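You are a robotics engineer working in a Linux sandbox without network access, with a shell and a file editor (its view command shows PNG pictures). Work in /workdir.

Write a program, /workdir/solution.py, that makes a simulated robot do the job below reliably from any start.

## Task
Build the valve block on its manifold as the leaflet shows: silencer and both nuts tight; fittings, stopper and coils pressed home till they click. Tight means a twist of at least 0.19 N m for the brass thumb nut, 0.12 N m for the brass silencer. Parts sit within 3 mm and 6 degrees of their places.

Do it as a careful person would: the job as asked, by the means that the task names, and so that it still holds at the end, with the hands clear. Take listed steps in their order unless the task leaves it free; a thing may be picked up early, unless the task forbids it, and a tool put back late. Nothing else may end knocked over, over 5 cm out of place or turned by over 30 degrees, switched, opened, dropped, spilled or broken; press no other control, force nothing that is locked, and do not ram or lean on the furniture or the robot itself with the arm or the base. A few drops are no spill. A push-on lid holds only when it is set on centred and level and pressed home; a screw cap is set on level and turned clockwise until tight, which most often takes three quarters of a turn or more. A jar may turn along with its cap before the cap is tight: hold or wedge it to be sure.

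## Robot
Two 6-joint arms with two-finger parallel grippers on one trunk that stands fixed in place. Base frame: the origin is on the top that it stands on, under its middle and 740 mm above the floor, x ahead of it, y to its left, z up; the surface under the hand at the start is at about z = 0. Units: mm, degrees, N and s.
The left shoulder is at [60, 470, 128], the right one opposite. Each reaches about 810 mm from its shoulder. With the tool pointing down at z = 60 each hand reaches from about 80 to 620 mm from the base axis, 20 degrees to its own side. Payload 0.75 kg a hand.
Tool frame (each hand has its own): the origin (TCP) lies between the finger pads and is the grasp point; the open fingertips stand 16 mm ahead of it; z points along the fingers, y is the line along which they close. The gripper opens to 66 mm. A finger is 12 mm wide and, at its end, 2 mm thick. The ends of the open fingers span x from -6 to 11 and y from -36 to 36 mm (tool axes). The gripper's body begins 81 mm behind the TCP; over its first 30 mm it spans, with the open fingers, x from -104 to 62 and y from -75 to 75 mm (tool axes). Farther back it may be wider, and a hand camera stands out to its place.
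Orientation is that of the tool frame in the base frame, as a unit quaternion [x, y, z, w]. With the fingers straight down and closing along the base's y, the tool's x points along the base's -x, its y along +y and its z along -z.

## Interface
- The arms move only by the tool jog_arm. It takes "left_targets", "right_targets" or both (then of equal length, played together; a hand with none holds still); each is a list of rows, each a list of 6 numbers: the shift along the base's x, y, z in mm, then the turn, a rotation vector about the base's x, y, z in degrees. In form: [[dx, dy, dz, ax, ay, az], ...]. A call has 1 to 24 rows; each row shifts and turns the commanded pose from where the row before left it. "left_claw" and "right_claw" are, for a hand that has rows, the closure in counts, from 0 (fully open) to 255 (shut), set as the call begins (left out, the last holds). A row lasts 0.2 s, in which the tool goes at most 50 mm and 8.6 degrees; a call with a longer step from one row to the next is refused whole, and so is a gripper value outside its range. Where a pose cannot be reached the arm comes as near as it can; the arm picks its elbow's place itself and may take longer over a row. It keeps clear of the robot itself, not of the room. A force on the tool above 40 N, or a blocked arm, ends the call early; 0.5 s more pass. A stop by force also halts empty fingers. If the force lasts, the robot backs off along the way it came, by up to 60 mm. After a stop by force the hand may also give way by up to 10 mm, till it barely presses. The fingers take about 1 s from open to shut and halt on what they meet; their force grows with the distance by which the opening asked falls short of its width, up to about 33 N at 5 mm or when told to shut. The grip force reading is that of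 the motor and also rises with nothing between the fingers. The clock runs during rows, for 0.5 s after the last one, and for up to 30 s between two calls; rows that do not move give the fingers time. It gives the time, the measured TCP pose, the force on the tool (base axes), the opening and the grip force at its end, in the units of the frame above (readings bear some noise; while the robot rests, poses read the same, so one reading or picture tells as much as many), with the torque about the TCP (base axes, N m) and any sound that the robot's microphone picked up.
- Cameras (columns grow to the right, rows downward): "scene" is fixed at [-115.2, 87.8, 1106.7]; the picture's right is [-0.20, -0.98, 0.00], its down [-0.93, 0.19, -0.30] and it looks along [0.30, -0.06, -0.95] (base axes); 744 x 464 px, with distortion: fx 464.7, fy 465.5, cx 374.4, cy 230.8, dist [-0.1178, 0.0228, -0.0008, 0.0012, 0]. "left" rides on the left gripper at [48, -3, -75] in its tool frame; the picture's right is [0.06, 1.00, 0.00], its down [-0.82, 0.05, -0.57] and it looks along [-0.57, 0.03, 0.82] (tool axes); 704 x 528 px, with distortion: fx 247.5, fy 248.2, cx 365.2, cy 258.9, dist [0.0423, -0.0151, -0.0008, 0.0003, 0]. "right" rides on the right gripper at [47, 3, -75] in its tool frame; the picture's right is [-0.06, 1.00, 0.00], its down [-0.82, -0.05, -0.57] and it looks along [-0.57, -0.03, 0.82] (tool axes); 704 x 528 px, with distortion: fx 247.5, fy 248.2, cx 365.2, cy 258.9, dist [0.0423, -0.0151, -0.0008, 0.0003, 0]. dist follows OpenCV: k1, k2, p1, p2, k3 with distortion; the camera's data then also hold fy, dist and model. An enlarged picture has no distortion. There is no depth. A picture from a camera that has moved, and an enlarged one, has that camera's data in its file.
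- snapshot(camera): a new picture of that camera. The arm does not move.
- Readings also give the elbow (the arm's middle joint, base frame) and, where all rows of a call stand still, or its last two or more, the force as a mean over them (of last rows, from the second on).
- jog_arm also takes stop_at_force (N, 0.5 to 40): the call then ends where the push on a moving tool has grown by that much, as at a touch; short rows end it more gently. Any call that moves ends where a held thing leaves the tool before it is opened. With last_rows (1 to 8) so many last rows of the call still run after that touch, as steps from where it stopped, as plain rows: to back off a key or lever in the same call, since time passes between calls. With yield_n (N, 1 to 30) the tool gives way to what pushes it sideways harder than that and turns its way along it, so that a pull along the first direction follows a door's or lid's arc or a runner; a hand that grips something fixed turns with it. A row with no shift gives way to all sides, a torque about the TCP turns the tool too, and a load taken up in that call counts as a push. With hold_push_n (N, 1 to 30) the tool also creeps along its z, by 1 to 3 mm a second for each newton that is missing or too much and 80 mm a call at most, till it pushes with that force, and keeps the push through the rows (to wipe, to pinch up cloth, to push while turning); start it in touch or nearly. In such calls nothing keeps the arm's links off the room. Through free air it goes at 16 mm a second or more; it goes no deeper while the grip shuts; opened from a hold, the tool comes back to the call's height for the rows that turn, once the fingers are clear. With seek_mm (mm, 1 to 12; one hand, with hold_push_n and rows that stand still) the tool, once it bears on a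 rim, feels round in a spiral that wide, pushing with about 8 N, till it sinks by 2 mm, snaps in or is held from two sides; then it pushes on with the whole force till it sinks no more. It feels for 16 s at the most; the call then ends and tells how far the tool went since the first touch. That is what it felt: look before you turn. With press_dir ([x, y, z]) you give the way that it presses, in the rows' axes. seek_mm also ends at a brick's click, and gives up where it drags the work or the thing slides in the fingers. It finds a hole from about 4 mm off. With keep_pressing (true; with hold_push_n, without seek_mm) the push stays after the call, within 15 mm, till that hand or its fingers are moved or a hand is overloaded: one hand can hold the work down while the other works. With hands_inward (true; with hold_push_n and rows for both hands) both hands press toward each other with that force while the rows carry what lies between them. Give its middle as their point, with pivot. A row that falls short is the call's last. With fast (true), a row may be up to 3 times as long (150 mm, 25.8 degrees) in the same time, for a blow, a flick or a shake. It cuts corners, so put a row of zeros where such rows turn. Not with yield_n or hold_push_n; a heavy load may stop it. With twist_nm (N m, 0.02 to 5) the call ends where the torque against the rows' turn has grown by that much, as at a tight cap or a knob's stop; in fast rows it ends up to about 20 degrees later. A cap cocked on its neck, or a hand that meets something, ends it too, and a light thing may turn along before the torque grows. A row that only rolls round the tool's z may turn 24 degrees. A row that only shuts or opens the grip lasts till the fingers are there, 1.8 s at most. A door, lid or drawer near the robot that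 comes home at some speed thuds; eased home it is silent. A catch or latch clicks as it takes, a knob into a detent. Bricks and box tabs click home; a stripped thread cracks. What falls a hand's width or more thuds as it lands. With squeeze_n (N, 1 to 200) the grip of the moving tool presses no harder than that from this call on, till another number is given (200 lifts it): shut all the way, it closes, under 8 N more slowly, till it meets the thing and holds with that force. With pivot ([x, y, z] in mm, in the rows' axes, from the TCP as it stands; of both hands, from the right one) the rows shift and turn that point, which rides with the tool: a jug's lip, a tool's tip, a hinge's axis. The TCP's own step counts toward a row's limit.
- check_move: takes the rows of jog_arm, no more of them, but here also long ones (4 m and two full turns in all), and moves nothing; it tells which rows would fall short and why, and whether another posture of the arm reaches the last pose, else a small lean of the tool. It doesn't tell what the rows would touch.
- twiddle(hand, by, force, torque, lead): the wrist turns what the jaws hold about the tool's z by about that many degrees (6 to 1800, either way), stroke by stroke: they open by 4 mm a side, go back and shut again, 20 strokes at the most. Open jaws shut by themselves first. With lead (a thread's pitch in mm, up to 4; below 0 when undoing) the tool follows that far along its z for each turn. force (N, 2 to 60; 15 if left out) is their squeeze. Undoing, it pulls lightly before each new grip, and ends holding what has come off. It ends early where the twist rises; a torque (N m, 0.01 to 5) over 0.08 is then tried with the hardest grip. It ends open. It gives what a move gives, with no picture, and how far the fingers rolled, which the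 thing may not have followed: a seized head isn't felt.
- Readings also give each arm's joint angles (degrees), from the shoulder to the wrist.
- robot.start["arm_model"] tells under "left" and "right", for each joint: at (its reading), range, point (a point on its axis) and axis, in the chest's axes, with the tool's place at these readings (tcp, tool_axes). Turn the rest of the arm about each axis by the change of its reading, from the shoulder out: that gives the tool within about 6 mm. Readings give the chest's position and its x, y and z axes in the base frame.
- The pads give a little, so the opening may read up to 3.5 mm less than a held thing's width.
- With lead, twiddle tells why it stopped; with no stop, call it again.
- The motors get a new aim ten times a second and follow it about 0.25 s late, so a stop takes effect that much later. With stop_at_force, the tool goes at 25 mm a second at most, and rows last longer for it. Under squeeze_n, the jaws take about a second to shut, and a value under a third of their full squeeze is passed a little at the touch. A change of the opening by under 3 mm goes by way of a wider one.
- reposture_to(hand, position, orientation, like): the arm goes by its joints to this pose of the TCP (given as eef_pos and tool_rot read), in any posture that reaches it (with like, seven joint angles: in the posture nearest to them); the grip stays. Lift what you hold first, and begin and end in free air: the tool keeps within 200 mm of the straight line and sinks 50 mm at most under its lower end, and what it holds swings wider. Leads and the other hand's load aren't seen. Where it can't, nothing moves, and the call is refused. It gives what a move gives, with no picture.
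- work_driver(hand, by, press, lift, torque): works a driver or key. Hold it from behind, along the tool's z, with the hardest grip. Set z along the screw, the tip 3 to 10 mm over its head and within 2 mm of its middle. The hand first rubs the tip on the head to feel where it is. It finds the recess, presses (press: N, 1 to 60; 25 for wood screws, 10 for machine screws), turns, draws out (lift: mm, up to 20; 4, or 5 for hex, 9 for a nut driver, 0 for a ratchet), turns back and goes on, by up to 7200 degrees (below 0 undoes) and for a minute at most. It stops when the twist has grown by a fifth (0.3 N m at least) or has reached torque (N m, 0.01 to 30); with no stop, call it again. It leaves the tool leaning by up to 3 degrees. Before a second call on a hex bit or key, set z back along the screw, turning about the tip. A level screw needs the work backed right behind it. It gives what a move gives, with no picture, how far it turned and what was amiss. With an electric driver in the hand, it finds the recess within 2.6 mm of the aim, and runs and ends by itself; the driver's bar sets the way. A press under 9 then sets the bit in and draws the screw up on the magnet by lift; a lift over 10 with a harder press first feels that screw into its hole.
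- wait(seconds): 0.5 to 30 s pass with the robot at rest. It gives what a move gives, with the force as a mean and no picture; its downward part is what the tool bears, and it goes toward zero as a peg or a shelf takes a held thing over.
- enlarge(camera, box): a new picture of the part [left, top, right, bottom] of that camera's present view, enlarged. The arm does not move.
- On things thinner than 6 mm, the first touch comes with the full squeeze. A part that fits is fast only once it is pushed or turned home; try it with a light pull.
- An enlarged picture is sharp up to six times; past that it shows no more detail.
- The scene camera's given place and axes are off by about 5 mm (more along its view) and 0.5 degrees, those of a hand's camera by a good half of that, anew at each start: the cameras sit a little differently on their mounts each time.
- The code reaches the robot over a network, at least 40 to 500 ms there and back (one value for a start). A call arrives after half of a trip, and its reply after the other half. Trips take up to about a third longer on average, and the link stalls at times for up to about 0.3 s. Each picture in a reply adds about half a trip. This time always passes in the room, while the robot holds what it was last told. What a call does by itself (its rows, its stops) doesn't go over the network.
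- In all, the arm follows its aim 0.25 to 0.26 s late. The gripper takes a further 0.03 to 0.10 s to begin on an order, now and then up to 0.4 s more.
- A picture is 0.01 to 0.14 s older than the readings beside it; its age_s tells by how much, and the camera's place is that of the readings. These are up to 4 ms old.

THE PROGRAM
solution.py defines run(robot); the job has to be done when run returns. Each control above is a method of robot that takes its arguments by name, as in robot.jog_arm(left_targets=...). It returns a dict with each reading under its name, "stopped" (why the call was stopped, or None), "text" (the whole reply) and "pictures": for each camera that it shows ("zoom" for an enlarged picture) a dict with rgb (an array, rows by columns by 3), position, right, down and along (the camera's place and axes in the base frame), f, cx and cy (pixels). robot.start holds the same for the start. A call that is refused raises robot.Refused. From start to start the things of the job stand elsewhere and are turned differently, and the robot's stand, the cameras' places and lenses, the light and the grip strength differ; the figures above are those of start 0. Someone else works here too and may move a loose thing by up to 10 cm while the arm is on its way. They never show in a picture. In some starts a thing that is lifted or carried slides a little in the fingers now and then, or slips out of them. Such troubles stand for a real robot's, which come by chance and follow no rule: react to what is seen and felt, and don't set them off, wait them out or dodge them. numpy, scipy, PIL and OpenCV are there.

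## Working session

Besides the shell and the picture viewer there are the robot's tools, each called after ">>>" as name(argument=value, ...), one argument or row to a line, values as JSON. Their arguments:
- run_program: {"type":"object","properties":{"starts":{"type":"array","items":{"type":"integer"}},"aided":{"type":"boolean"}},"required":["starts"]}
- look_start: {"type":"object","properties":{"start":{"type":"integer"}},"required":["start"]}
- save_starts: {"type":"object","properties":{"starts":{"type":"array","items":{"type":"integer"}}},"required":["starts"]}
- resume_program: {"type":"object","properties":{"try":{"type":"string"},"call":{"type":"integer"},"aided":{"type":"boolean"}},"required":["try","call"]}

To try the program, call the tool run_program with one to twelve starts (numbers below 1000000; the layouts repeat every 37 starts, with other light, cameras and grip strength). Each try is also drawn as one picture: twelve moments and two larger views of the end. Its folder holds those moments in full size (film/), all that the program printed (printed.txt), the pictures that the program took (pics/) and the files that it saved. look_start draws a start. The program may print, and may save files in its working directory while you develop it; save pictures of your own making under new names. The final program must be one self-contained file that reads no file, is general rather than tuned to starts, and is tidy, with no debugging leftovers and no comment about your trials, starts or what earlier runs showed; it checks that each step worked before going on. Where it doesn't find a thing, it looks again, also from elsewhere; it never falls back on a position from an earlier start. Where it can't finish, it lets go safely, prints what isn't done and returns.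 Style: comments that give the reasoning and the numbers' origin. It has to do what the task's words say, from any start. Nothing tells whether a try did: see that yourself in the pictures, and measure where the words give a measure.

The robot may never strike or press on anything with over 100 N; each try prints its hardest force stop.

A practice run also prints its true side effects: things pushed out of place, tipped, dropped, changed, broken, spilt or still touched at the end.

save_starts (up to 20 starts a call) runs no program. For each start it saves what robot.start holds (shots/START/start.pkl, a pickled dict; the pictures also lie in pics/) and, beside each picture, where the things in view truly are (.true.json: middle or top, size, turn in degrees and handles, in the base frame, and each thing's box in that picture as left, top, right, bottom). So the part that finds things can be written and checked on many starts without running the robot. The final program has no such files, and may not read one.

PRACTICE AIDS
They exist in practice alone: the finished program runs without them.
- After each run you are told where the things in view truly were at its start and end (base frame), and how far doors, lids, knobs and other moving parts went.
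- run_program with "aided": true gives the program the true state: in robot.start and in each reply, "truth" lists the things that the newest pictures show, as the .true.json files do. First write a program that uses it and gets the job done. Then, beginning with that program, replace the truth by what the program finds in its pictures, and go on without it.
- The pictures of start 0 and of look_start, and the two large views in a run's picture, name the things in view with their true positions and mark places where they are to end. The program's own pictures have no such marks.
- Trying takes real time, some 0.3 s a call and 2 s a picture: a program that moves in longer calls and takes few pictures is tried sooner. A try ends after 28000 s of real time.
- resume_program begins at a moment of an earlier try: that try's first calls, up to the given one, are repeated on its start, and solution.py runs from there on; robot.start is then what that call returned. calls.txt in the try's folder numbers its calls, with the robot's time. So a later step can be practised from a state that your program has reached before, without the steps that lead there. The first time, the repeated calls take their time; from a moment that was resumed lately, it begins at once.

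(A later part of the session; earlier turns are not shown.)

```bash
cd /workdir && cat src/a_geometry.py src/b_arm.py
```

```text
import collections
import functools
import itertools
import re

import cv2
import numpy as np
from scipy.ndimage import maximum_filter1d
from scipy.optimize import least_squares
from scipy.spatial import ConvexHull, cKDTree

# ----------------------------------------------------------------------------------------------
# Geometry. Lengths are mm, angles degrees; a pose is a 4x4 matrix.
# ----------------------------------------------------------------------------------------------

RAD = np.pi / 180
EX, EY, EZ = np.eye(3)
DOWN = np.diag([-1.0, 1.0, -1.0])  # the tool pointing straight down, closing along the base's y


class Trouble(Exception):
    """A step did not work; the message says what was seen or felt."""


class Dropped(Trouble):
    """The fingers have shut on nothing."""


class Changed(Trouble):
    """Things are not where the plan took them to be."""


def vec(*values):
    return np.array(values, float)


def norm(v):
    return float(np.linalg.norm(v))


def unit(v):
    return v / np.maximum(np.linalg.norm(v, axis=-1, keepdims=True), 1e-9)


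def rot(rotvec):
    return cv2.Rodrigues(np.asarray(rotvec, float) * RAD)[0]


def turn_of(R):
    return cv2.Rodrigues(np.ascontiguousarray(R[:3, :3]))[0].ravel() / RAD


def quat_matrix(q):
    x, y, z, w = unit(np.asarray(q, float))
    K = np.array([[0, -z, y], [z, 0, -x], [-y, x, 0]])
    return np.eye(3) + 2 * w * K + 2 * K @ K


def pose(p=(0, 0, 0), R=None):
    T = np.eye(4)
    T[:3, 3] = p
    if R is not None:
        T[:3, :3] = R
    return T


def inv(T):
    return pose(-T[:3, :3].T @ T[:3, 3], T[:3, :3].T)


def carry(T, points):
    return np.asarray(points, float) @ T[:3, :3].T + T[:3, 3]


def shifted(T, shift):
    return pose(T[:3, 3] + shift, T[:3, :3])


def altered(T, change):
    """T after a shift and a turn about its own origin, both given along its own axes."""
    return T @ pose(change[:3], rot(change[3:]))


def change_between(A, B):
    """The change for which altered(A, change) is B."""
    D = inv(A) @ B
    return np.r_[D[:3, 3], turn_of(D)]


def step_between(A, B):
    """The shift and turn from A to B along the outer frame's axes, as in a row of jog_arm."""
    return np.r_[B[:3, 3] - A[:3, 3], turn_of(B[:3, :3] @ A[:3, :3].T)]


def angle_between(a, b):
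    return float(np.arccos(np.clip(unit(a) @ unit(b), -1, 1)) / RAD)


def tilt_of(T):
    return angle_between(T[:3, 2], EZ)


def swing(a, b):
    """The smallest rotation that takes direction a to direction b."""
    return rot(unit(np.cross(a, b)) * angle_between(a, b))


def heading(v):
    return float(np.arctan2(v[1], v[0]) / RAD)


def wrap(angle):
    return (angle + 180) % 360 - 180


def around(point, radius):
    """The corners of a flat box about a point."""
    return point + np.array(list(itertools.product((-1, 1), (-1, 1), (-0.3, 0.3)))) * radius


# ----------------------------------------------------------------------------------------------
# The arms
# ----------------------------------------------------------------------------------------------

# The joints are waist, shoulder, elbow, forearm roll, wrist pitch and wrist roll. Each acts as a
# spring with dry friction. These figures were measured by comparing commands with readings.
STICK = vec(0.27, 0.54, 0.43, 0.17, 0.14, 0.29)  # degrees by which a moving joint trails
SOFTNESS = vec(0.3, 0.24, 0.29, 1.5, 1.5, 2.0)  # degrees a joint yields per N m
SAG = vec(0.75, 0.53, 0.57) / 300  # degrees per mm of level upper arm / forearm / forearm (elbow)
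OPEN = 66.0  # the gripper's full opening
TIP = 16.0  # the fingertips stand this far ahead of the TCP


class Chain:
    """Kinematics of an arm with a spherical wrist. Each link lies along its own x axis."""

    AXES = (2, 1, 1, 0, 1, 0)
    TOOL = np.array([[0.0, 0, 1], [0, 1, 0], [-1, 0, 0]])

    def __init__(self, start, hand):
        model = start["arm_model"][hand]
        chest = pose(start["chest position"], np.transpose(start["chest axes"]))
        real = [0, 1, 3, 4, 5, 6]  # the model's third joint is a dummy
        points = carry(chest, model["point"])[real]
        axes = (np.array(model["axis"]) @ chest[:3, :3].T)[real]
        self.first = chest @ pose(model["tcp"], rot(turn_of(np.transpose(model["tool_axes"]))))
        self.shoulder = points[1]
        self.upper, self.fore = norm(points[2] - points[1]), norm(points[4] - points[2])
        self.palm = norm(self.first[:3, 3] - points[4])
        self.start = self.solve(self.first)
        self.sign = np.sign((self.forward(self.start)[2] * axes).sum(1))
        self.real, self.at = real, np.array(model["at"])[real]
        ends = self.start[:, None] + self.sign[:, None] * (np.array(model["range"])[real] - self.at[:, None])
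        self.low, self.high = ends.min(1), ends.max(1)

    def from_readings(self, angles):
        return self.start + self.sign * (np.array(angles)[self.real] - self.at)

    def forward(self, q):
        """The tool's pose, and a point on each joint's axis and that axis."""
        R, p, points, axes = np.eye(3), self.shoulder, [], []
        for axis, angle, length in zip(self.AXES, q, (0, self.upper, self.fore, 0, 0, self.palm)):
            points.append(p)
            axes.append(R[:, axis])
            R = R @ rot(np.eye(3)[axis] * angle)
            p = p + R[:, 0] * length
        return pose(p, R @ self.TOOL), np.array(points), np.array(axes)

    def jacobian(self, q, point=None):
        """Shift (mm) of a point that rides with the tool, and the tool's turn, per joint degree."""
        T, points, axes = self.forward(q)
        point = T[:3, 3] if point is None else point
        return np.vstack([np.cross(axes, point - points).T * RAD, axes.T])

    def solve(self, T):
        """The elbow-up joint angles for a tool pose or an array of them; NaN beyond the arm's length."""
        upper, fore = self.upper, self.fore
        wrist = T[..., :3, 3] - self.palm * T[..., :3, 2] - self.shoulder
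        span = np.linalg.norm(wrist, axis=-1)
        span = np.where((abs(upper - fore) + 1 < span) & (span < upper + fore), span, np.nan)
        waist = np.arctan2(wrist[..., 1], wrist[..., 0])
        shoulder = -np.arcsin(wrist[..., 2] / span) - np.arccos((upper ** 2 + span ** 2 - fore ** 2) / (2 * upper * span))
        elbow = np.arccos((span ** 2 - upper ** 2 - fore ** 2) / (2 * upper * fore))
        cw, sw, cp, sp = np.cos(waist), np.sin(waist), np.cos(shoulder + elbow), np.sin(shoulder + elbow)
        forearm = np.stack([cw * cp, sw * cp, -sp, -sw, cw, 0 * sp, cw * sp, sw * sp, cp], -1)
        W = forearm.reshape(*span.shape, 3, 3) @ T[..., :3, :3] @ self.TOOL.T  # what the wrist must turn
        return np.stack([waist, shoulder, elbow, np.arctan2(W[..., 1, 0], -W[..., 2, 0]),
                         np.arccos(np.clip(W[..., 0, 0], -1, 1)), np.arctan2(W[..., 0, 1], W[..., 0, 2])], -1) / RAD

    def droop(self, q):
        """What gravity does to shoulder and elbow: it grows with the links' level lengths."""
        upper, fore = self.upper * np.cos(q[1] * RAD), self.fore * np.cos((q[1] + q[2]) * RAD)
        return vec(0, SAG[0] * upper + SAG[1] * fore, SAG[2] * fore, 0, 0, 0)


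class Arm:
    """One arm, moved by its joints so that friction, sag and the motors' offsets are made up for.

    q is what the motors read; aim is what they are told. The true pose is that of q + offset.
    """

    def __init__(self, robot, hand):
        self.robot, self.hand = robot, hand
        self.side = 1 if hand == "left" else -1
        self.chain = Chain(robot.start, hand)
        self.offset = np.zeros(6)
        self.given_mount = inv(self.chain.first) @ camera_pose(robot.start["pictures"][hand])
        self.mount = self.given_mount.copy()
        self.q = self.chain.start.copy()
        self.aim = self.q - self.chain.droop(self.q)
        self.reply = robot.start
        self.opening = OPEN
        self.claw = 0
        self.why = ""  # the reason for the last stop
        self.sounds = ""
        self.held, self.hold, self.width = None, None, None  # the part in the fingers, its pose in the tool, its width

    # What the readings say

    def true_pose(self, q=None, offset=None):
        q = self.q if q is None else q
        offset = self.offset if offset is None else offset
        return self.chain.forward(q + offset)[0]

    def joints_for(self, T):
        """The readings at which the tool is truly at T."""
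        return self.chain.solve(T) - self.offset

    def margin(self, q):
        """Degrees to the nearest joint limit; a nearly straight elbow or wrist counts as one."""
        low = np.maximum(self.chain.low, (-360, -360, 14, -360, 12, -360))
        return np.nan_to_num(np.minimum(q - low, self.chain.high - q).min(-1), nan=-1.0)

    def read(self, reply):
        """Blend joint angles and tool pose, each rounded in its own way, into one reading."""
        self.reply = reply
        q = self.chain.from_readings(reply[self.hand + "_joint angles"])
        told = pose(reply[self.hand + "_eef_pos"], quat_matrix(reply[self.hand + "_tool_rot"]))
        weight = 1 / vec(0.06, 0.06, 0.06, 0.04, 0.04, 0.04)
        A = np.vstack([self.chain.jacobian(q) * weight[:, None], np.eye(6) / 0.03])
        b = np.r_[step_between(self.chain.forward(q)[0], told) * weight, np.zeros(6)]
        self.q = q + np.linalg.lstsq(A, b, rcond=None)[0]
        self.opening = reply[self.hand + "_opening"]
        self.sounds += reply.get("heard", "")
        self.force = np.array(reply[self.hand + "_wrist_force"])
        self.torque = np.array(reply[self.hand + "_ft_torque"])

    def read_camera(self, picture):
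        """A picture tells where the arm has crept to since the last reading."""
        self.q = self.chain.solve(camera_pose(picture) @ inv(self.given_mount))

    def load(self, tool):
        """The solids that the hand holds, as (solid, pose), with the tool at the given pose."""
        return [(solid, tool @ self.hold) for solid in self.held.shape.solids] if self.held else []

    def bodies(self):
        """The upper arm, the forearm and the hand, as (solid, pose)."""
        T, points, _ = self.chain.forward(self.q + self.offset)
        links = [(LINK, pose(a, swing(EZ, b - a))) for a, b in (points[1:3], points[2:5:2])]
        return links + fingers_at(T, self.opening) + [(box, T) for box in HAND_BODY]

    def find_aim(self):
        """After a call that moved the aim by itself, get it back from the motors' torques."""
        _, points, axes = self.chain.forward(self.q)
        torques = np.r_[np.cross(axes, points[4] - points)[:3] @ self.force / 1000, axes[3:] @ self.torque]
        self.aim = self.q - self.chain.droop(self.q) - SOFTNESS * torques

    # Motion

    def rest_aim(self, q):
        """The aim under which the joints bear no friction at q, and so do not creep."""
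        return q - self.chain.droop(q)

    def push_aim(self, q, force, point=None):
        """The extra aim that makes the tool exert this force at a point, and no torque there."""
        return SOFTNESS * (self.chain.jacobian(q, point)[:3].T @ force) / RAD / 1000

    def play(self, rows):
        """One call of jog_arm; tells whether it ran to its end."""
        self.read(self.robot.jog_arm(**{self.hand + "_targets": [[round(float(v), 3) for v in row] for row in rows],
                                        self.hand + "_claw": self.claw}))
        done = not self.reply["stopped"] and "out of reach" not in self.reply["text"]
        if not done:
            self.why = self.reply["stopped"] or "the pose is out of its reach"
            self.read(self.robot.wait(seconds=1.0))  # time for emptied fingers to shut
            self.find_aim()
        if self.held and self.opening < 4:
            raise Dropped("the %s slipped out of the fingers" % self.held.name)
        return done

    def send(self, aims):
        """Play joint aims, one a row; steps too long for one row are split."""
        rows = []
        for aim in aims:
            whole = step_between(self.chain.forward(self.aim)[0], self.chain.forward(aim)[0])
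            count = int(max(norm(whole[:3]) / 44, norm(whole[3:]) / 7.8)) + 1  # limits: 50 mm, 8.6 deg
            stops = [self.chain.forward(self.aim + (aim - self.aim) * k / count)[0] for k in range(count + 1)]
            rows += [step_between(a, b) for a, b in zip(stops, stops[1:])]
            self.aim = aim
        return all(self.play(part) for part in np.array_split(np.array(rows), -(-len(rows) // 24)))

    def roll(self, steps):
        """Turn the last joint alone, by these steps of 24 degrees at most. Gives the twist that it then exerts."""
        axis = self.chain.forward(self.aim)[0][:3, 2]
        self.aim = self.aim + vec(0, 0, 0, 0, 0, sum(steps))
        if not self.play([np.r_[0, 0, 0, axis * step] for step in [*steps, 0]]):
            raise Trouble("the %s wrist was stopped: %s" % (self.hand, self.why))
        return -self.torque @ axis

    def allows(self, stops, first=0):
        """Whether the controller, which keeps the arm off the robot's body, would let it go through these readings.

        Only the way from the stop of the index first on is judged.
        """
        aims, count = [self.aim, *map(self.rest_aim, stops)], 24 // len(stops)
        path = [self.aim] + [q for a, b in zip(aims, aims[1:]) for q in np.linspace(a, b, count + 1)[1:]]
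        tools = [self.chain.forward(q)[0] for q in path]
        rows = [step_between(a, b).round(3).tolist() for a, b in zip(tools, tools[1:])]
        text = self.robot.check_move(**{self.hand + "_targets": rows})["text"]
        return all(int(row) <= first * count for row in re.findall(r"\d+", text.split("(")[0]))

    def follow(self, path):
        """Go through joint readings in free air. Each joint is led by as much as it will trail."""
        aims, before, lead = [], self.q, np.zeros(6)
        for q in path:
            lead = np.where(abs(q - before) > 0.02, np.sign(q - before), lead)
            aims.append(self.rest_aim(q) + STICK * lead)
            before = q
        start, goal = self.q, path[-1]
        done = self.send(aims + [aims[-1], self.rest_aim(goal)])
        if done:  # a joint that slid a good way shows how far the aim is from what it is taken for
            self.aim = self.aim + 0.4 * (self.q - goal) * (abs(goal - start) > 1.0)
        return done

    def sweep(self, start, goal, pace=40.0):
        """Joint readings from start to goal, pace mm (or 7 degrees) apart."""
        whole = step_between(self.true_pose(start), self.true_pose(goal))
        count = int(np.ceil(max(norm(whole[:3]) / pace, norm(whole[3:]) / 7, abs(goal - start).max() / 10)))
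        return [start + (goal - start) * (k + 1) / count for k in range(count)] or [goal]

    def line(self, T, pace):
        """Move straight to the true pose T, by pace mm a row."""
        start = self.true_pose()
        whole = step_between(start, T)
        count = int(max(norm(whole[:3]) / pace, norm(whole[3:]) / 7)) + 1
        path = [self.joints_for(pose(start[:3, 3] + whole[:3] * k / count, rot(whole[3:] * k / count) @ start[:3, :3]))
                for k in range(1, count + 1)]
        if np.isnan(path).any():
            raise Trouble("a straight move leaves the %s arm's reach" % self.hand)
        if not self.follow(path):
            raise Trouble("the %s arm was stopped: %s" % (self.hand, self.why))

    def rise(self, height):
        """Go straight up by so much, or as far as the arm reaches."""
        for lift in np.arange(height, 4, -5.0):
            if self.margin(self.joints_for(shifted(self.true_pose(), EZ * lift))) > -0.99:
                return self.line(shifted(self.true_pose(), EZ * lift), 12)

    def set_claw(self, opening):
        self.claw = int(round(np.clip(255 * (1 - opening / OPEN), 0, 255)))

    def grip(self, opening):
        self.set_claw(opening)
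        self.send([self.aim])


def camera_pose(picture):
    axes = np.transpose([picture["right"], picture["down"], picture["along"]])
    return pose(picture["position"], rot(turn_of(axes)))
```

```bash
cd /workdir && cat src/c_shapes.py src/d_vision.py
```

```text
# ----------------------------------------------------------------------------------------------
# Shapes, as unions of convex solids. Sizes were measured in enlarged pictures.
# ----------------------------------------------------------------------------------------------

def ring(radius, z, count, x=0.0, y=0.0):
    a = (np.arange(count) + 0.5) * 2 * np.pi / count
    return np.c_[x + radius * np.cos(a), y + radius * np.sin(a), np.full(count, float(z))]


def ring_edge(radius, z, spacing, x=0.0, y=0.0):
    """Points of a level circle, and its direction at each."""
    points = ring(radius, z, max(10, int(2 * np.pi * radius / spacing)), x, y)
    return points, np.cross(EZ, unit(points - (x, y, z)))


def straight_edge(a, b, spacing):
    count = max(2, int(norm(b - a) / spacing))
    return a + (b - a) * (np.arange(count)[:, None] + 0.5) / count, np.tile(unit(b - a), (count, 1))


class Solid:
    """A convex solid, kept as its corners and its faces' planes."""

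    def __init__(self, corners, colour=None):
        self.corners, self.colour = np.array(corners, float), colour
        self.planes = np.unique(ConvexHull(self.corners).equations.round(5), axis=0)
        self.middle, self.low, self.high = self.corners.mean(0), self.corners.min(0), self.corners.max(0)
        self.radius = np.linalg.norm(self.corners - self.middle, axis=1).max()

    def distance(self, points):
        """How far points lie outside (exact before a face, too small before an edge)."""
        return (points @ self.planes[:, :3].T + self.planes[:, 3]).max(-1)

    def hides(self, points, eye, grow):
        """Whether the solid, grown by so much, lies between each point and the eye."""
        start = points @ self.planes[:, :3].T + self.planes[:, 3] - grow
        rate = self.planes[:, :3] @ eye + self.planes[:, 3] - grow - start
        cut = -start / np.where(abs(rate) < 1e-9, 1e-9, rate)
        enter = np.where(rate < 0, cut, 0).max(1, initial=0)
        leave = np.where(rate >= 0, cut, 1).min(1, initial=1)
        return enter < leave

    def edges(self, eye, spacing):
        return []


class Box(Solid):
    def __init__(self, x, y, z, colour=None):
        super().__init__(list(itertools.product(x, y, z)), colour)
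        self.ends = np.array([x, y, z], float)

    def edges(self, eye, spacing):
        facing = np.c_[eye < self.ends[:, 0], eye > self.ends[:, 1]]
        found = []
        for along, i, j in itertools.product(range(3), (0, 1), (0, 1)):
            first, second = (along + 1) % 3, (along + 2) % 3
            if facing[first, i] or facing[second, j]:
                ends = np.zeros((2, 3))
                ends[:, along], ends[:, first], ends[:, second] = self.ends[along], self.ends[first, i], self.ends[second, j]
                found.append(straight_edge(*ends, spacing))
        return found

    def surface(self, spacing):
        grid = np.stack(np.meshgrid(*[np.linspace(a, b, int((b - a) / spacing) + 2) for a, b in self.ends]), -1)
        grid = grid.reshape(-1, 3)
        return grid[self.distance(grid) > -1e-6]


class Round(Solid):
    """An upright cylinder or cone."""

    def __init__(self, radius, z, colour=None, top_radius=None, x=0.0, y=0.0):
        self.radii, self.z, self.at = (radius, top_radius or radius), z, (x, y)
        super().__init__(np.vstack([ring(r, h, 20, x, y) for r, h in zip(self.radii, z)]), colour)

    def edges(self, eye, spacing):
        found = [ring_edge(r, h, spacing, *self.at) for r, h in zip(self.radii, self.z)]
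        # The sides' outline lies where a plane through the eye touches the cone.
        away = eye[:2] - self.at
        widening = (self.radii[1] - self.radii[0]) / (self.z[1] - self.z[0])
        share = (self.radii[0] + widening * (eye[2] - self.z[0])) / max(norm(away), 1e-6)
        for sign in (-1, 1) if abs(share) < 0.9 else ():
            a = heading(away) * RAD + sign * np.arccos(share)
            ends = [vec(self.at[0] + r * np.cos(a), self.at[1] + r * np.sin(a), h) for r, h in zip(self.radii, self.z)]
            found.append(straight_edge(*ends, spacing))
        return found

    def surface(self, spacing):
        count = int((self.z[1] - self.z[0]) / spacing) + 2
        rings = [ring_edge(r, h, spacing, *self.at)[0]
                 for r, h in zip(np.linspace(*self.radii, count), np.linspace(*self.z, count))]
        return np.vstack(rings + [[[*self.at, h] for h in self.z]])


class Shape:
    """Solids and the circles (x, y, z, radius) that show on them. Upright, it stands on z = 0."""

    def __init__(self, solids, circles=(), spacing=4.0):
        self.solids, self.circles = solids, circles
        self.corners = np.vstack([s.corners for s in solids])
        self.middle = (self.corners.min(0) + self.corners.max(0)) / 2
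        self.radius = np.linalg.norm(self.corners - self.middle, axis=1).max()
        self.height = self.corners[:, 2].max()
        self.skin = np.vstack([s.surface(spacing) for s in solids])
        self.colours = sorted({s.colour for s in solids} - {None})

    def bottom(self, T):
        return carry(T, self.corners)[:, 2].min()

    def top(self):
        """The height of the face over its origin."""
        return max(solid.high[2] for solid in self.solids if solid.distance(EZ * solid.middle[2]) < 0)

    def resting(self, R):
        """The pose, turned by R, that rests on z = 0 with its middle over the origin."""
        return pose((*-(R @ self.middle)[:2], -(self.corners @ R[2]).min()), R)

    def edges(self, eye, spacing):
        """Points and directions of the edges that an eye sees, all in the shape's own frame."""
        found = [edge for solid in self.solids for edge in solid.edges(eye, spacing)]
        found += [ring_edge(r, z, spacing * 0.7, x, y) for x, y, z, r in self.circles]
        points, directions = (np.vstack(part) for part in zip(*found))
        seen = ~np.any([solid.hides(points, eye, -0.2) for solid in self.solids], 0)
        return points[seen], directions[seen]


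# The manifold's frame has its origin on the top face, in the middle of the rows of ports.
DECK = 26.0  # height of that face over the table
STATIONS = (63.0, 21.0, -21.0, -63.0)  # y of the four valves, from the left
FRONT = -48.0  # x of the holes for silencer, fittings and stopper
EXHAUST = 102.0  # y of the silencer's hole
POSTS = ((-12.0, 100.0), (-12.0, -100.0))
STEM = 16.0  # x of a valve's stem
MANIFOLD_FACE = Shape([Box((-66, 36), (-118, 118), (-DECK, 0))],
                      [(x, y, 0, 3.25) for x in (-9, 0, 9) for y in STATIONS]
                      + [(FRONT, y, 0, 4.05) for y in STATIONS] + [(FRONT, EXHAUST, 0, 5.1)], 6.0)
MANIFOLD_TOP = Box((-62, 32), (-114, 114), (-0.1, 0))
MANIFOLD_PINS = Shape([Round(2.5, (0, 15), x=x, y=y) for x in (-20, 20) for y in STATIONS]
                      + [Round(r, z, x=x, y=y) for x, y in POSTS for r, z in ((7, (0, 36)), (2.9, (36, 59.5)))], spacing=3.0)
MANIFOLD_TABS = [Box((-27, -3), y, (-DECK, 8 - DECK)) for y in ((118, 138), (-138, -118))]
MANIFOLD = Shape(MANIFOLD_FACE.solids + MANIFOLD_PINS.solids + MANIFOLD_TABS, MANIFOLD_FACE.circles, 3.0)
MANIFOLD_MARKS = Shape(MANIFOLD_FACE.solids + MANIFOLD_PINS.solids, MANIFOLD_FACE.circles)
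MAST_FOOT = Shape([Round(52, (0, 54)), Round(42, (54, 108))], spacing=8.0)
MAST = Shape([Round(24, (0, 900))], spacing=12.0)
MAST_POSE = pose((0, 0, 95), rot(EY * -18))
ARM_BASE = Shape([Round(106, (0, 12)), Round(80, (12, 160))], spacing=8.0)
# The leaflet is an A3 sheet on a stand that leans back by 30 degrees; its frame is on the table.
LEAFLET = Shape([Box((-1, 0), (-210, 210), (0, 297))], spacing=100.0)
LEAFLET_LEAN = pose((0, 0, 7), rot(EY * 30))
STAND = Shape([Box((-8, 12), (-219, 219), (-6, 307))], spacing=10.0)
STAND_FOOT = Shape([Box((0, 175), (-219, 219), (0, 12))], spacing=12.0)


class Kind:
    """A kind of part.

    grips lists how fingers can take it: the heading of the closing axis, the width across that,
    the spots that the pads may lie on, and the lowest height for the fingertips.
    turns are the turns about its upright axis that leave it the same; tumbles are the other ways
    in which it can come to rest, as turns from upright.
    """

    def __init__(self, name, shape, grips, turns, tumbles=()):
        self.name, self.shape, self.grips, self.turns = name, shape, grips, turns
        self.round = len(turns) > 2
        self.spins = np.array([pose(R=rot(EZ * turn)) for turn in turns])
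        self.rests = [shape.resting(rot(turn)) for turn in [(0, 0, 0), *tumbles]]


def valve(name, colour):
    # It is 56 by 22 by 28, but the body's edges are rounded and so show 0.2 mm further in.
    # The white one has no stem, and where its bare metal base lies uppermost that looks white too.
    blank = colour == "white"
    solids = [Box((-27.9, 27.9), (-10.9, 10.9), (0, 10), colour if blank else None), Box((-27.8, 27.8), (-10.8, 10.8), (10, 27.8), colour)]
    stem = [] if blank else [Round(4.5, (27.8, 44.5), x=STEM), Round(4.5, (44.5, 46), None, 3.2, STEM)]
    grips = [(0, 22, [(x, 0, 21) for x in (0, -12, 12)], 12), (90, 56, [(0, 0, 21)], 12)]
    tumbles = [(90, 0, 0), (0, 90, 0)] + ([(-90, 0, 0), (0, -90, 0), (0, 203, 0)] if stem else [(180, 0, 0)])
    return Kind(name, Shape(solids + stem, [(x, 0, 0, 3.25) for x in (-20, 20)]), grips, (0,) if stem else (0, 180), tumbles)


def turned_part(name, solids, circles, width, height, lowest, lying=90):
    return Kind(name, Shape(solids, circles, 3.0), [(0, width, [(0, 0, height)], lowest)], range(0, 360, 15),
                [(0, lying, 0), (0, 180, 0)])


SILENCER = turned_part("silencer", [Round(4.9, (0, 8), "brass"), Round(11.8, (8, 22), "brass"),
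                                    Round(10, (22, 42), "bronze", 8), Round(8, (42, 44), "bronze", 6)], (), 23.6, 17, 11, 100)
FITTING = turned_part("fitting", [Round(3.9, (0, 10)), Round(7.5, (10, 16)), Round(7.5, (16, 32), "blue")],
                      [(0, 0, 32, 2.9)], 15, 23, 17)
STOPPER = turned_part("stopper", [Round(3.9, (0, 10), "red"), Round(7.5, (10, 26), "red"), Round(7.5, (26, 28), "red", 5.7)],
                      (), 15, 18, 11.5)
NUT = turned_part("thumb nut", [Round(7, (0, 6), "brass"), Round(13, (6, 18), "brass")], [(0, 0, 18, 3.3)], 26, 13, 7)
COIL = turned_part("coil", [Round(11, (0, 23.7), "black"), Round(4, (23.7, 25.3), "red")], (), 22, 12, 4)
SEAL = Kind("seal", Shape([Box((-27.9, 27.9), (-10.9, 10.9), (0, 8), "orange")], [(x, 0, 8, 3.1) for x in (-20, -9, 0, 9, 20)]),
            [(0, 22, [(x, 0, 5.5) for x in (0, -10, 10, -18, 18)], 1.5), (90, 56, [(0, 0, 5.5)], 1.5)], (0, 180), [(90, 0, 0)])
STRAP = Kind("strap", Shape([Box((-9, 9), (-114, 114), (0, 10), "dark")], [(0, y, 10, 3.4) for y in (-100, 100)]),
             [(90, 18, [(0, y, 7) for y in (0, -12, 12)], 2)], (0, 180), [(0, 90, 0)])
RACK = Kind("rack", Shape([Box((-18, 18), (-94, 94), (0, 16), "dark")], [(0, y, 16, 4.2) for y in range(-76, 77, 38)]), [], (0, 180))
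BLOCK = valve("blanking block", "white")
VALVES = [valve(colour + " valve", colour) for colour in ("blue", "green", "yellow")] + [BLOCK]


def finger(side):
    """A finger's hull at zero opening: x from, x to, inner and outer y, for four heights z."""
    levels = ((TIP, -5, 7, 0, 2), (0, -11, 13, 1.3, 8.5), (-45, -31, 30, 5, 27), (-73, -33, 27, 6, 28))
    return Solid([(x, side * y, z) for z, x0, x1, y0, y1 in levels for x in (x0, x1) for y in (y0, y1)])


FINGERS = {side: finger(side) for side in (-1, 1)}
# The rest of the hand, with 5 mm to spare all round.
HAND_BODY = (Box((-45, 36), (-82, 82), (-107, -67)),  # the rail of the fingers
             Box((25, 68), (-17, 17), (-99, -66)),  # the hand's camera
             Box((-122, -35), (-37, 37), (-145, -86)),  # the bracket opposite
             Box((-47, 45), (-45, 45), (-235, -100)))  # the wrist
LINK = Round(50, (-40, 340))  # generous for the upper arm and the forearm


def fingers_at(T, opening):
    return [(FINGERS[side], T @ pose((0, side * opening / 2, 0))) for side in FINGERS]


# ----------------------------------------------------------------------------------------------
# Pictures, and fitting a known shape to the edges in one
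# ----------------------------------------------------------------------------------------------

class View:
    """A picture with its lens and the best guess T at its camera's true pose."""

    def __init__(self, picture, T=None):
        self.rgb = picture["rgb"]
        self.size = np.array(self.rgb.shape[1::-1])
        self.focal = vec(picture["f"], picture.get("fy", picture["f"]))
        self.centre = vec(picture["cx"], picture["cy"])
        self.dist = np.array(picture.get("dist", np.zeros(5)), float)
        self.T = camera_pose(picture) if T is None else T
        self.blockers = []  # (solid, pose) of what rides in front of the camera

    def smooth(self):
        return cv2.GaussianBlur(self.rgb.astype(np.float32), (0, 0), 0.7)

    def light(self):
        """The picture with its gamma undone. Only in this is a blurred edge steepest where it truly lies."""
        return cv2.GaussianBlur(self.rgb.astype(np.float32) ** 2.2, (0, 0), 0.7)

    def project(self, points):
        local = carry(inv(self.T), points)
        depth = np.maximum(local[..., 2], 1.0)
        x, y = local[..., 0] / depth, local[..., 1] / depth
        k1, k2, p1, p2, k3 = self.dist
        r2 = np.minimum(x * x + y * y, 3.5)  # past the picture's corners the polynomial turns back
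        gain = 1 + r2 * (k1 + r2 * (k2 + r2 * k3))
        bent = np.stack([x * gain + 2 * p1 * x * y + p2 * (r2 + 2 * x * x),
                         y * gain + p1 * (r2 + 2 * y * y) + 2 * p2 * x * y], -1)
        return bent * self.focal + self.centre

    def rays(self, pixels):
        flat = (np.asarray(pixels, float).reshape(-1, 1, 2) - self.centre) / self.focal
        flat = cv2.undistortPointsIter(flat, np.eye(3), self.dist, None, None, (3, 20, 1e-7))[:, 0]
        return np.c_[flat, np.ones(len(flat))] @ self.T[:3, :3].T

    def on_level(self, pixels, z):
        rays = self.rays(pixels)
        return self.T[:3, 3] + rays * (z - self.T[2, 3]) / np.minimum(rays[:, 2:], -1e-3)

    def scale_at(self, point):
        """Pixels to the millimetre."""
        return self.focal[0] / max(carry(inv(self.T), point)[2], 1.0)

    def inside(self, pixels, border=0):
        return ((pixels >= border) & (pixels <= self.size - 1 - border)).all(-1)

    def lookup(self, image, points):
        """An image's values where these points show; zero for those outside it."""
        pixels = self.project(points)
        spots = np.clip(np.rint(pixels), 0, self.size - 1).astype(int)
        return image[spots[..., 1], spots[..., 0]] * self.inside(pixels)

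    def hidden(self, points, blockers, grow):
        covered = np.zeros(len(points), bool)
        for solid, T in blockers:
            back = inv(T)
            covered |= solid.hides(carry(back, points), carry(back, self.T[:3, 3]), grow)
        return covered

    def cover(self, bodies, grow=0.0):
        """The pixels that these (solid, pose) pairs fill, each grown by so many millimetres."""
        mask = np.zeros(self.size[::-1], np.uint8)
        for solid, T in bodies:
            polygon = self.silhouette(solid, T)
            if polygon is not None:
                cv2.fillPoly(mask, [np.rint(polygon * 16).astype(np.int32)], 1, cv2.LINE_8, 4)
                width = int(2 * grow * self.scale_at(carry(T, solid.middle)))
                if width:
                    cv2.polylines(mask, [np.rint(polygon).astype(np.int32)], True, 1, min(width, 60))
        return mask > 0

    def silhouette(self, solid, T):
        """A solid's outline in pixels, with its sides bent as the lens bends them."""
        local = carry(inv(self.T) @ T, solid.corners)
        ahead, behind = local[local[:, 2] > 5], local[local[:, 2] <= 5]
        if not len(ahead):
            return None
        if len(behind):
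            share = (ahead[:, None, 2:] - 5) / (ahead[:, None, 2:] - behind[None, :, 2:])
            ahead = np.vstack([ahead, (ahead[:, None] + share * (behind[None] - ahead[:, None])).reshape(-1, 3)])
        hull = cv2.convexHull((ahead[:, :2] / ahead[:, 2:]).astype(np.float32))[:, 0]
        if self.dist.any():
            shares = np.linspace(0, 1, int(np.clip(8 * np.ptp(hull), 1, 24)), endpoint=False)[:, None]
            hull = (hull[:, None] + (np.roll(hull, -1, 0) - hull)[:, None] * shares).reshape(-1, 2)
        return np.clip(self.project(carry(self.T, np.c_[hull, np.ones(len(hull))] * 100)), -30000, 30000)


def sample(image, pixels):
    pixels = pixels.astype(np.float32)
    return cv2.remap(image, pixels[..., 0], pixels[..., 1], cv2.INTER_LINEAR, borderMode=cv2.BORDER_REPLICATE)


def contrast(image, pixels, normals, offsets):
    """The change of colour per pixel along each normal, at the given even offsets."""
    step = offsets[1] - offsets[0]
    wide = np.r_[offsets[0] - step, offsets, offsets[-1] + step]
    spots = pixels[:, None] + normals[:, None] * wide[:, None]
    along = normals[:, None, ::-1] * (-1.5, 1.5)  # a mean along the edge quiets the grain
    colours = (sample(image, spots - along) + sample(image, spots) + sample(image, spots + along)) / 3
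    return np.linalg.norm(colours[:, 2:] - colours[:, :-2], axis=-1) / (2 * step)


class Fit:
    """The pose at which a shape's edges lie best on a picture's.

    spread gives how far the guess may be off, along and about the axes of the frame pivot, which
    rides with the shape. A random search picks the right edges; least squares then polish.
    T is the result, support the share of the visible edges found, and sharpness the inverse
    covariance that the picture alone gives, in the pivot's frame.
    """

    def __init__(self, view, shape, guess, spread, blockers=(), pivot=None, grow=0.7):
        self.view, self.shape, self.grow = view, shape, grow
        self.blockers = list(view.blockers) + list(blockers)
        self.pivot = pose(shape.middle) if pivot is None else pivot
        self.guess, self.spread = guess, np.maximum(np.array(spread, float), 1e-4)
        self.spacing = max(5 / view.scale_at(carry(guess, shape.middle)), shape.radius / 45)
        self.T, self.support, self.count, self.sharpness = guess, 0.0, 0, np.zeros((6, 6))
        change = np.zeros(6)
        if len(self.outline(change)[0]) < 15:
            return
        change = self.search(self.search(change, self.spread), self.spread / 4)
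        for window in (3.0, 2.0, 1.5, 1.5):
            change = self.polish(change, window)
        self.change, self.T = change, self.placed(change)

    def placed(self, change):
        return altered(self.guess @ self.pivot, change) @ inv(self.pivot)

    def outline(self, change):
        """Pixels and normals of the visible edges, and how they move along those with the pose."""
        view, T = self.view, self.placed(change)
        points, directions = self.shape.edges(carry(inv(T), view.T[:3, 3]), self.spacing)
        world = carry(T, points)
        keep = view.inside(view.project(world), 4) & ~view.hidden(world, self.blockers, self.grow)
        points, directions, pixels = points[keep], directions[keep], view.project(world[keep])
        normals = unit(view.project(carry(T, points + 0.05 * directions)) - pixels)[:, ::-1] * (1, -1)
        slopes = [((view.project(carry(self.placed(change + 0.01 * e), points)) - pixels) * normals).sum(1) / 0.01
                  for e in np.eye(6)]
        return pixels, normals, np.transpose(slopes)

    def search(self, change, spread):
        pixels, normals, slopes = self.outline(change)
        if len(pixels) < 15:
            return change
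        swings = np.linalg.norm(slopes * spread, axis=1)
        reach = int(np.clip(2.8 * swings.max(), 4, 90))
        strength = np.tanh(contrast(self.view.smooth, pixels, normals, np.arange(-reach, reach + 1.0)) / 9)
        rows, random = np.arange(len(pixels)), np.random.default_rng(0)
        best, width = np.zeros((1, 6)), 1.2
        for _ in range(7):  # the fittest poses breed, in ever smaller steps
            blur = 1 + 2 * int(np.median(swings) * width / 6)
            table = cv2.blur(maximum_filter1d(strength, blur, axis=1), (max(3, blur), 1))
            trials = best[random.integers(len(best), size=700)] + random.normal(size=(700, 6)) * spread * width
            trials[:len(best)] = best
            columns = np.clip(np.rint(trials @ slopes.T).astype(int) + reach, 0, 2 * reach)
            score = table[rows, columns].mean(1) - 0.004 * (((change + trials) / self.spread) ** 2).sum(1)
            best, width = trials[np.argsort(-score)[:12]], width * 0.55
        return change + best[0]

    def polish(self, change, window):
        pixels, normals, slopes = self.outline(change)
        self.count = len(pixels)
        if self.count < 15:
            return change
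        offsets = np.arange(-window - 1, window + 1.01, 0.5)
        strength, seeming = (contrast(image, pixels, normals, offsets) for image in (self.view.light, self.view.smooth))
        strength *= seeming.max(1, keepdims=True) / (strength.max(1, keepdims=True) + 1e-6)
        rows, peak = np.arange(self.count), 2 + strength[:, 2:-2].argmax(1)
        before, top, after = (strength[rows, peak + k] for k in (-2, 0, 2))
        found = (top > 3.0) & (top >= np.maximum(before, after))
        miss = offsets[peak] + np.clip(0.5 * (before - after) / np.minimum(before - 2 * top + after, -1e-3), -0.5, 0.5)
        step, trust = np.zeros(6), found * np.tanh(top / 12)
        for _ in range(4):
            weight = trust / (1 + ((miss - slopes @ step) / (window / 3)) ** 2)
            self.sharpness = slopes.T @ (slopes * weight[:, None])  # as if each point were good to 1 px
            step = np.linalg.solve(self.sharpness + np.diag(self.spread ** -2),
                                   slopes.T @ (weight * miss) - change / self.spread ** 2)
        self.good = found & (abs(miss - slopes @ step) < 1.0)
        self.support, self.pixels = self.good.mean(), pixels
        return change + step


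def fit_near_or_far(view, shape, guesses, near, far, **options):
    """The best fit within the spread near of a guess, unless one within the spread far is clearly better."""
    close = max((Fit(view, shape, guess, near, **options) for guess in guesses), key=lambda fit: fit.support)
    wide = Fit(view, shape, close.guess, far, **options)
    return wide if wide.support > max(close.support + 0.12, 0.6) else close


def facing(view, T, point):
    """A frame at a point of the body at T (in the body's axes), its z along the line of sight."""
    sight = unit(point - carry(inv(T), view.T[:3, 3]))
    return pose(point, swing(-EZ, sight) @ DOWN)


class TopView:
    """A picture redrawn as a map of the level z; seen tells which cells the picture covers."""

    def __init__(self, view, z, xs, ys, cell):
        self.corner, self.cell, self.z = vec(xs[0], ys[0]), cell, z
        x, y = np.meshgrid(np.arange(*xs, cell), np.arange(*ys, cell), indexing="ij")
        points = np.stack([x, y, np.full(x.shape, z)], -1)
        self.grey = sample(view.smooth, view.project(points)).mean(-1)
        self.seen = view.lookup(~view.cover(view.blockers, 3.0), points)

    def matches(self, draw, size, yaws, scales):
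        """(likeness, pose) of the best place for each turn of a pattern, the best first.

        draw(paint) lays the pattern down by calls of paint(polygon, brightness).
        """
        def relief(image, weight):
            around = cv2.GaussianBlur(image * weight, (0, 0), 8) / (cv2.GaussianBlur(weight, (0, 0), 8) + 1e-4)
            return cv2.GaussianBlur(np.tanh((image - around) / 25) * weight, (0, 0), 1.2)

        half, found = int(size / 2 / self.cell), []
        image = np.pad(relief(self.grey, self.seen.astype(np.float32)), half)
        for yaw, scale in itertools.product(yaws, scales):
            canvas = np.zeros((2 * half + 1,) * 2, np.uint8) + 128

            def paint(polygon, brightness):
                spots = (polygon @ rot(EZ * yaw).T)[:, 1::-1] * scale / self.cell + half
                cv2.fillConvexPoly(canvas, np.rint(spots * 16).astype(np.int32), 128 + brightness, cv2.LINE_AA, 4)

            draw(paint)
            pattern = relief(canvas.astype(np.float32), np.ones(canvas.shape, np.float32))
            likeness = cv2.matchTemplate(image, pattern, cv2.TM_CCORR) / (pattern ** 2).sum()
            at = np.unravel_index(likeness.argmax(), likeness.shape)
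            found.append((likeness.max(), pose((*(self.corner + vec(*at) * self.cell), self.z), rot(EZ * yaw))))
        return sorted(found, key=lambda match: -match[0])


def find_manifold(view):
    """The best fit of the manifold in a picture whose camera's pose may be degrees off."""
    def draw(paint):
        paint(MANIFOLD_FACE.solids[0].corners[[1, 3, 7, 5]], 25)
        for x, y, _, radius in MANIFOLD_FACE.circles:
            paint(ring(radius, 0, 10, x, y), -70 if x > FRONT else -10)

    matches = TopView(view, DECK, (100, 620), (-330, 330), 2.0).matches(draw, 300, range(-32, 33, 4), (0.95, 1.0, 1.05))
    fits = [Fit(view, MANIFOLD_FACE, T, (3, 3, 14, 3.5, 3.5, 2.5), [(s, T) for s in MANIFOLD_PINS.solids],
                facing(view, T, vec(-15, 0, 0)), 2.0) for _, T in matches[:4]]
    return max(fits, key=lambda fit: fit.support * min(fit.count, 150))


def paper_ends(view, T):
    """The share of a leaflet's visible rim at which it is brighter 4 mm inside than 4 mm outside."""
    points, directions = LEAFLET.edges(vec(-500, 0, 150), 8.0)
    inward = np.cross(directions, EX)
    inward *= np.sign(((LEAFLET.middle - points) * inward).sum(1))[:, None]
    seen = view.inside(view.project(carry(T, points)), 4) & ~view.hidden(carry(T, points), view.blockers, 2.0)
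    inner, outer = (view.lookup(view.smooth.mean(-1), carry(T, points + inward * way)) for way in (4, -4))
    return (inner > 1.04 * outer)[seen].sum() / max(seen.sum(), 40)
```

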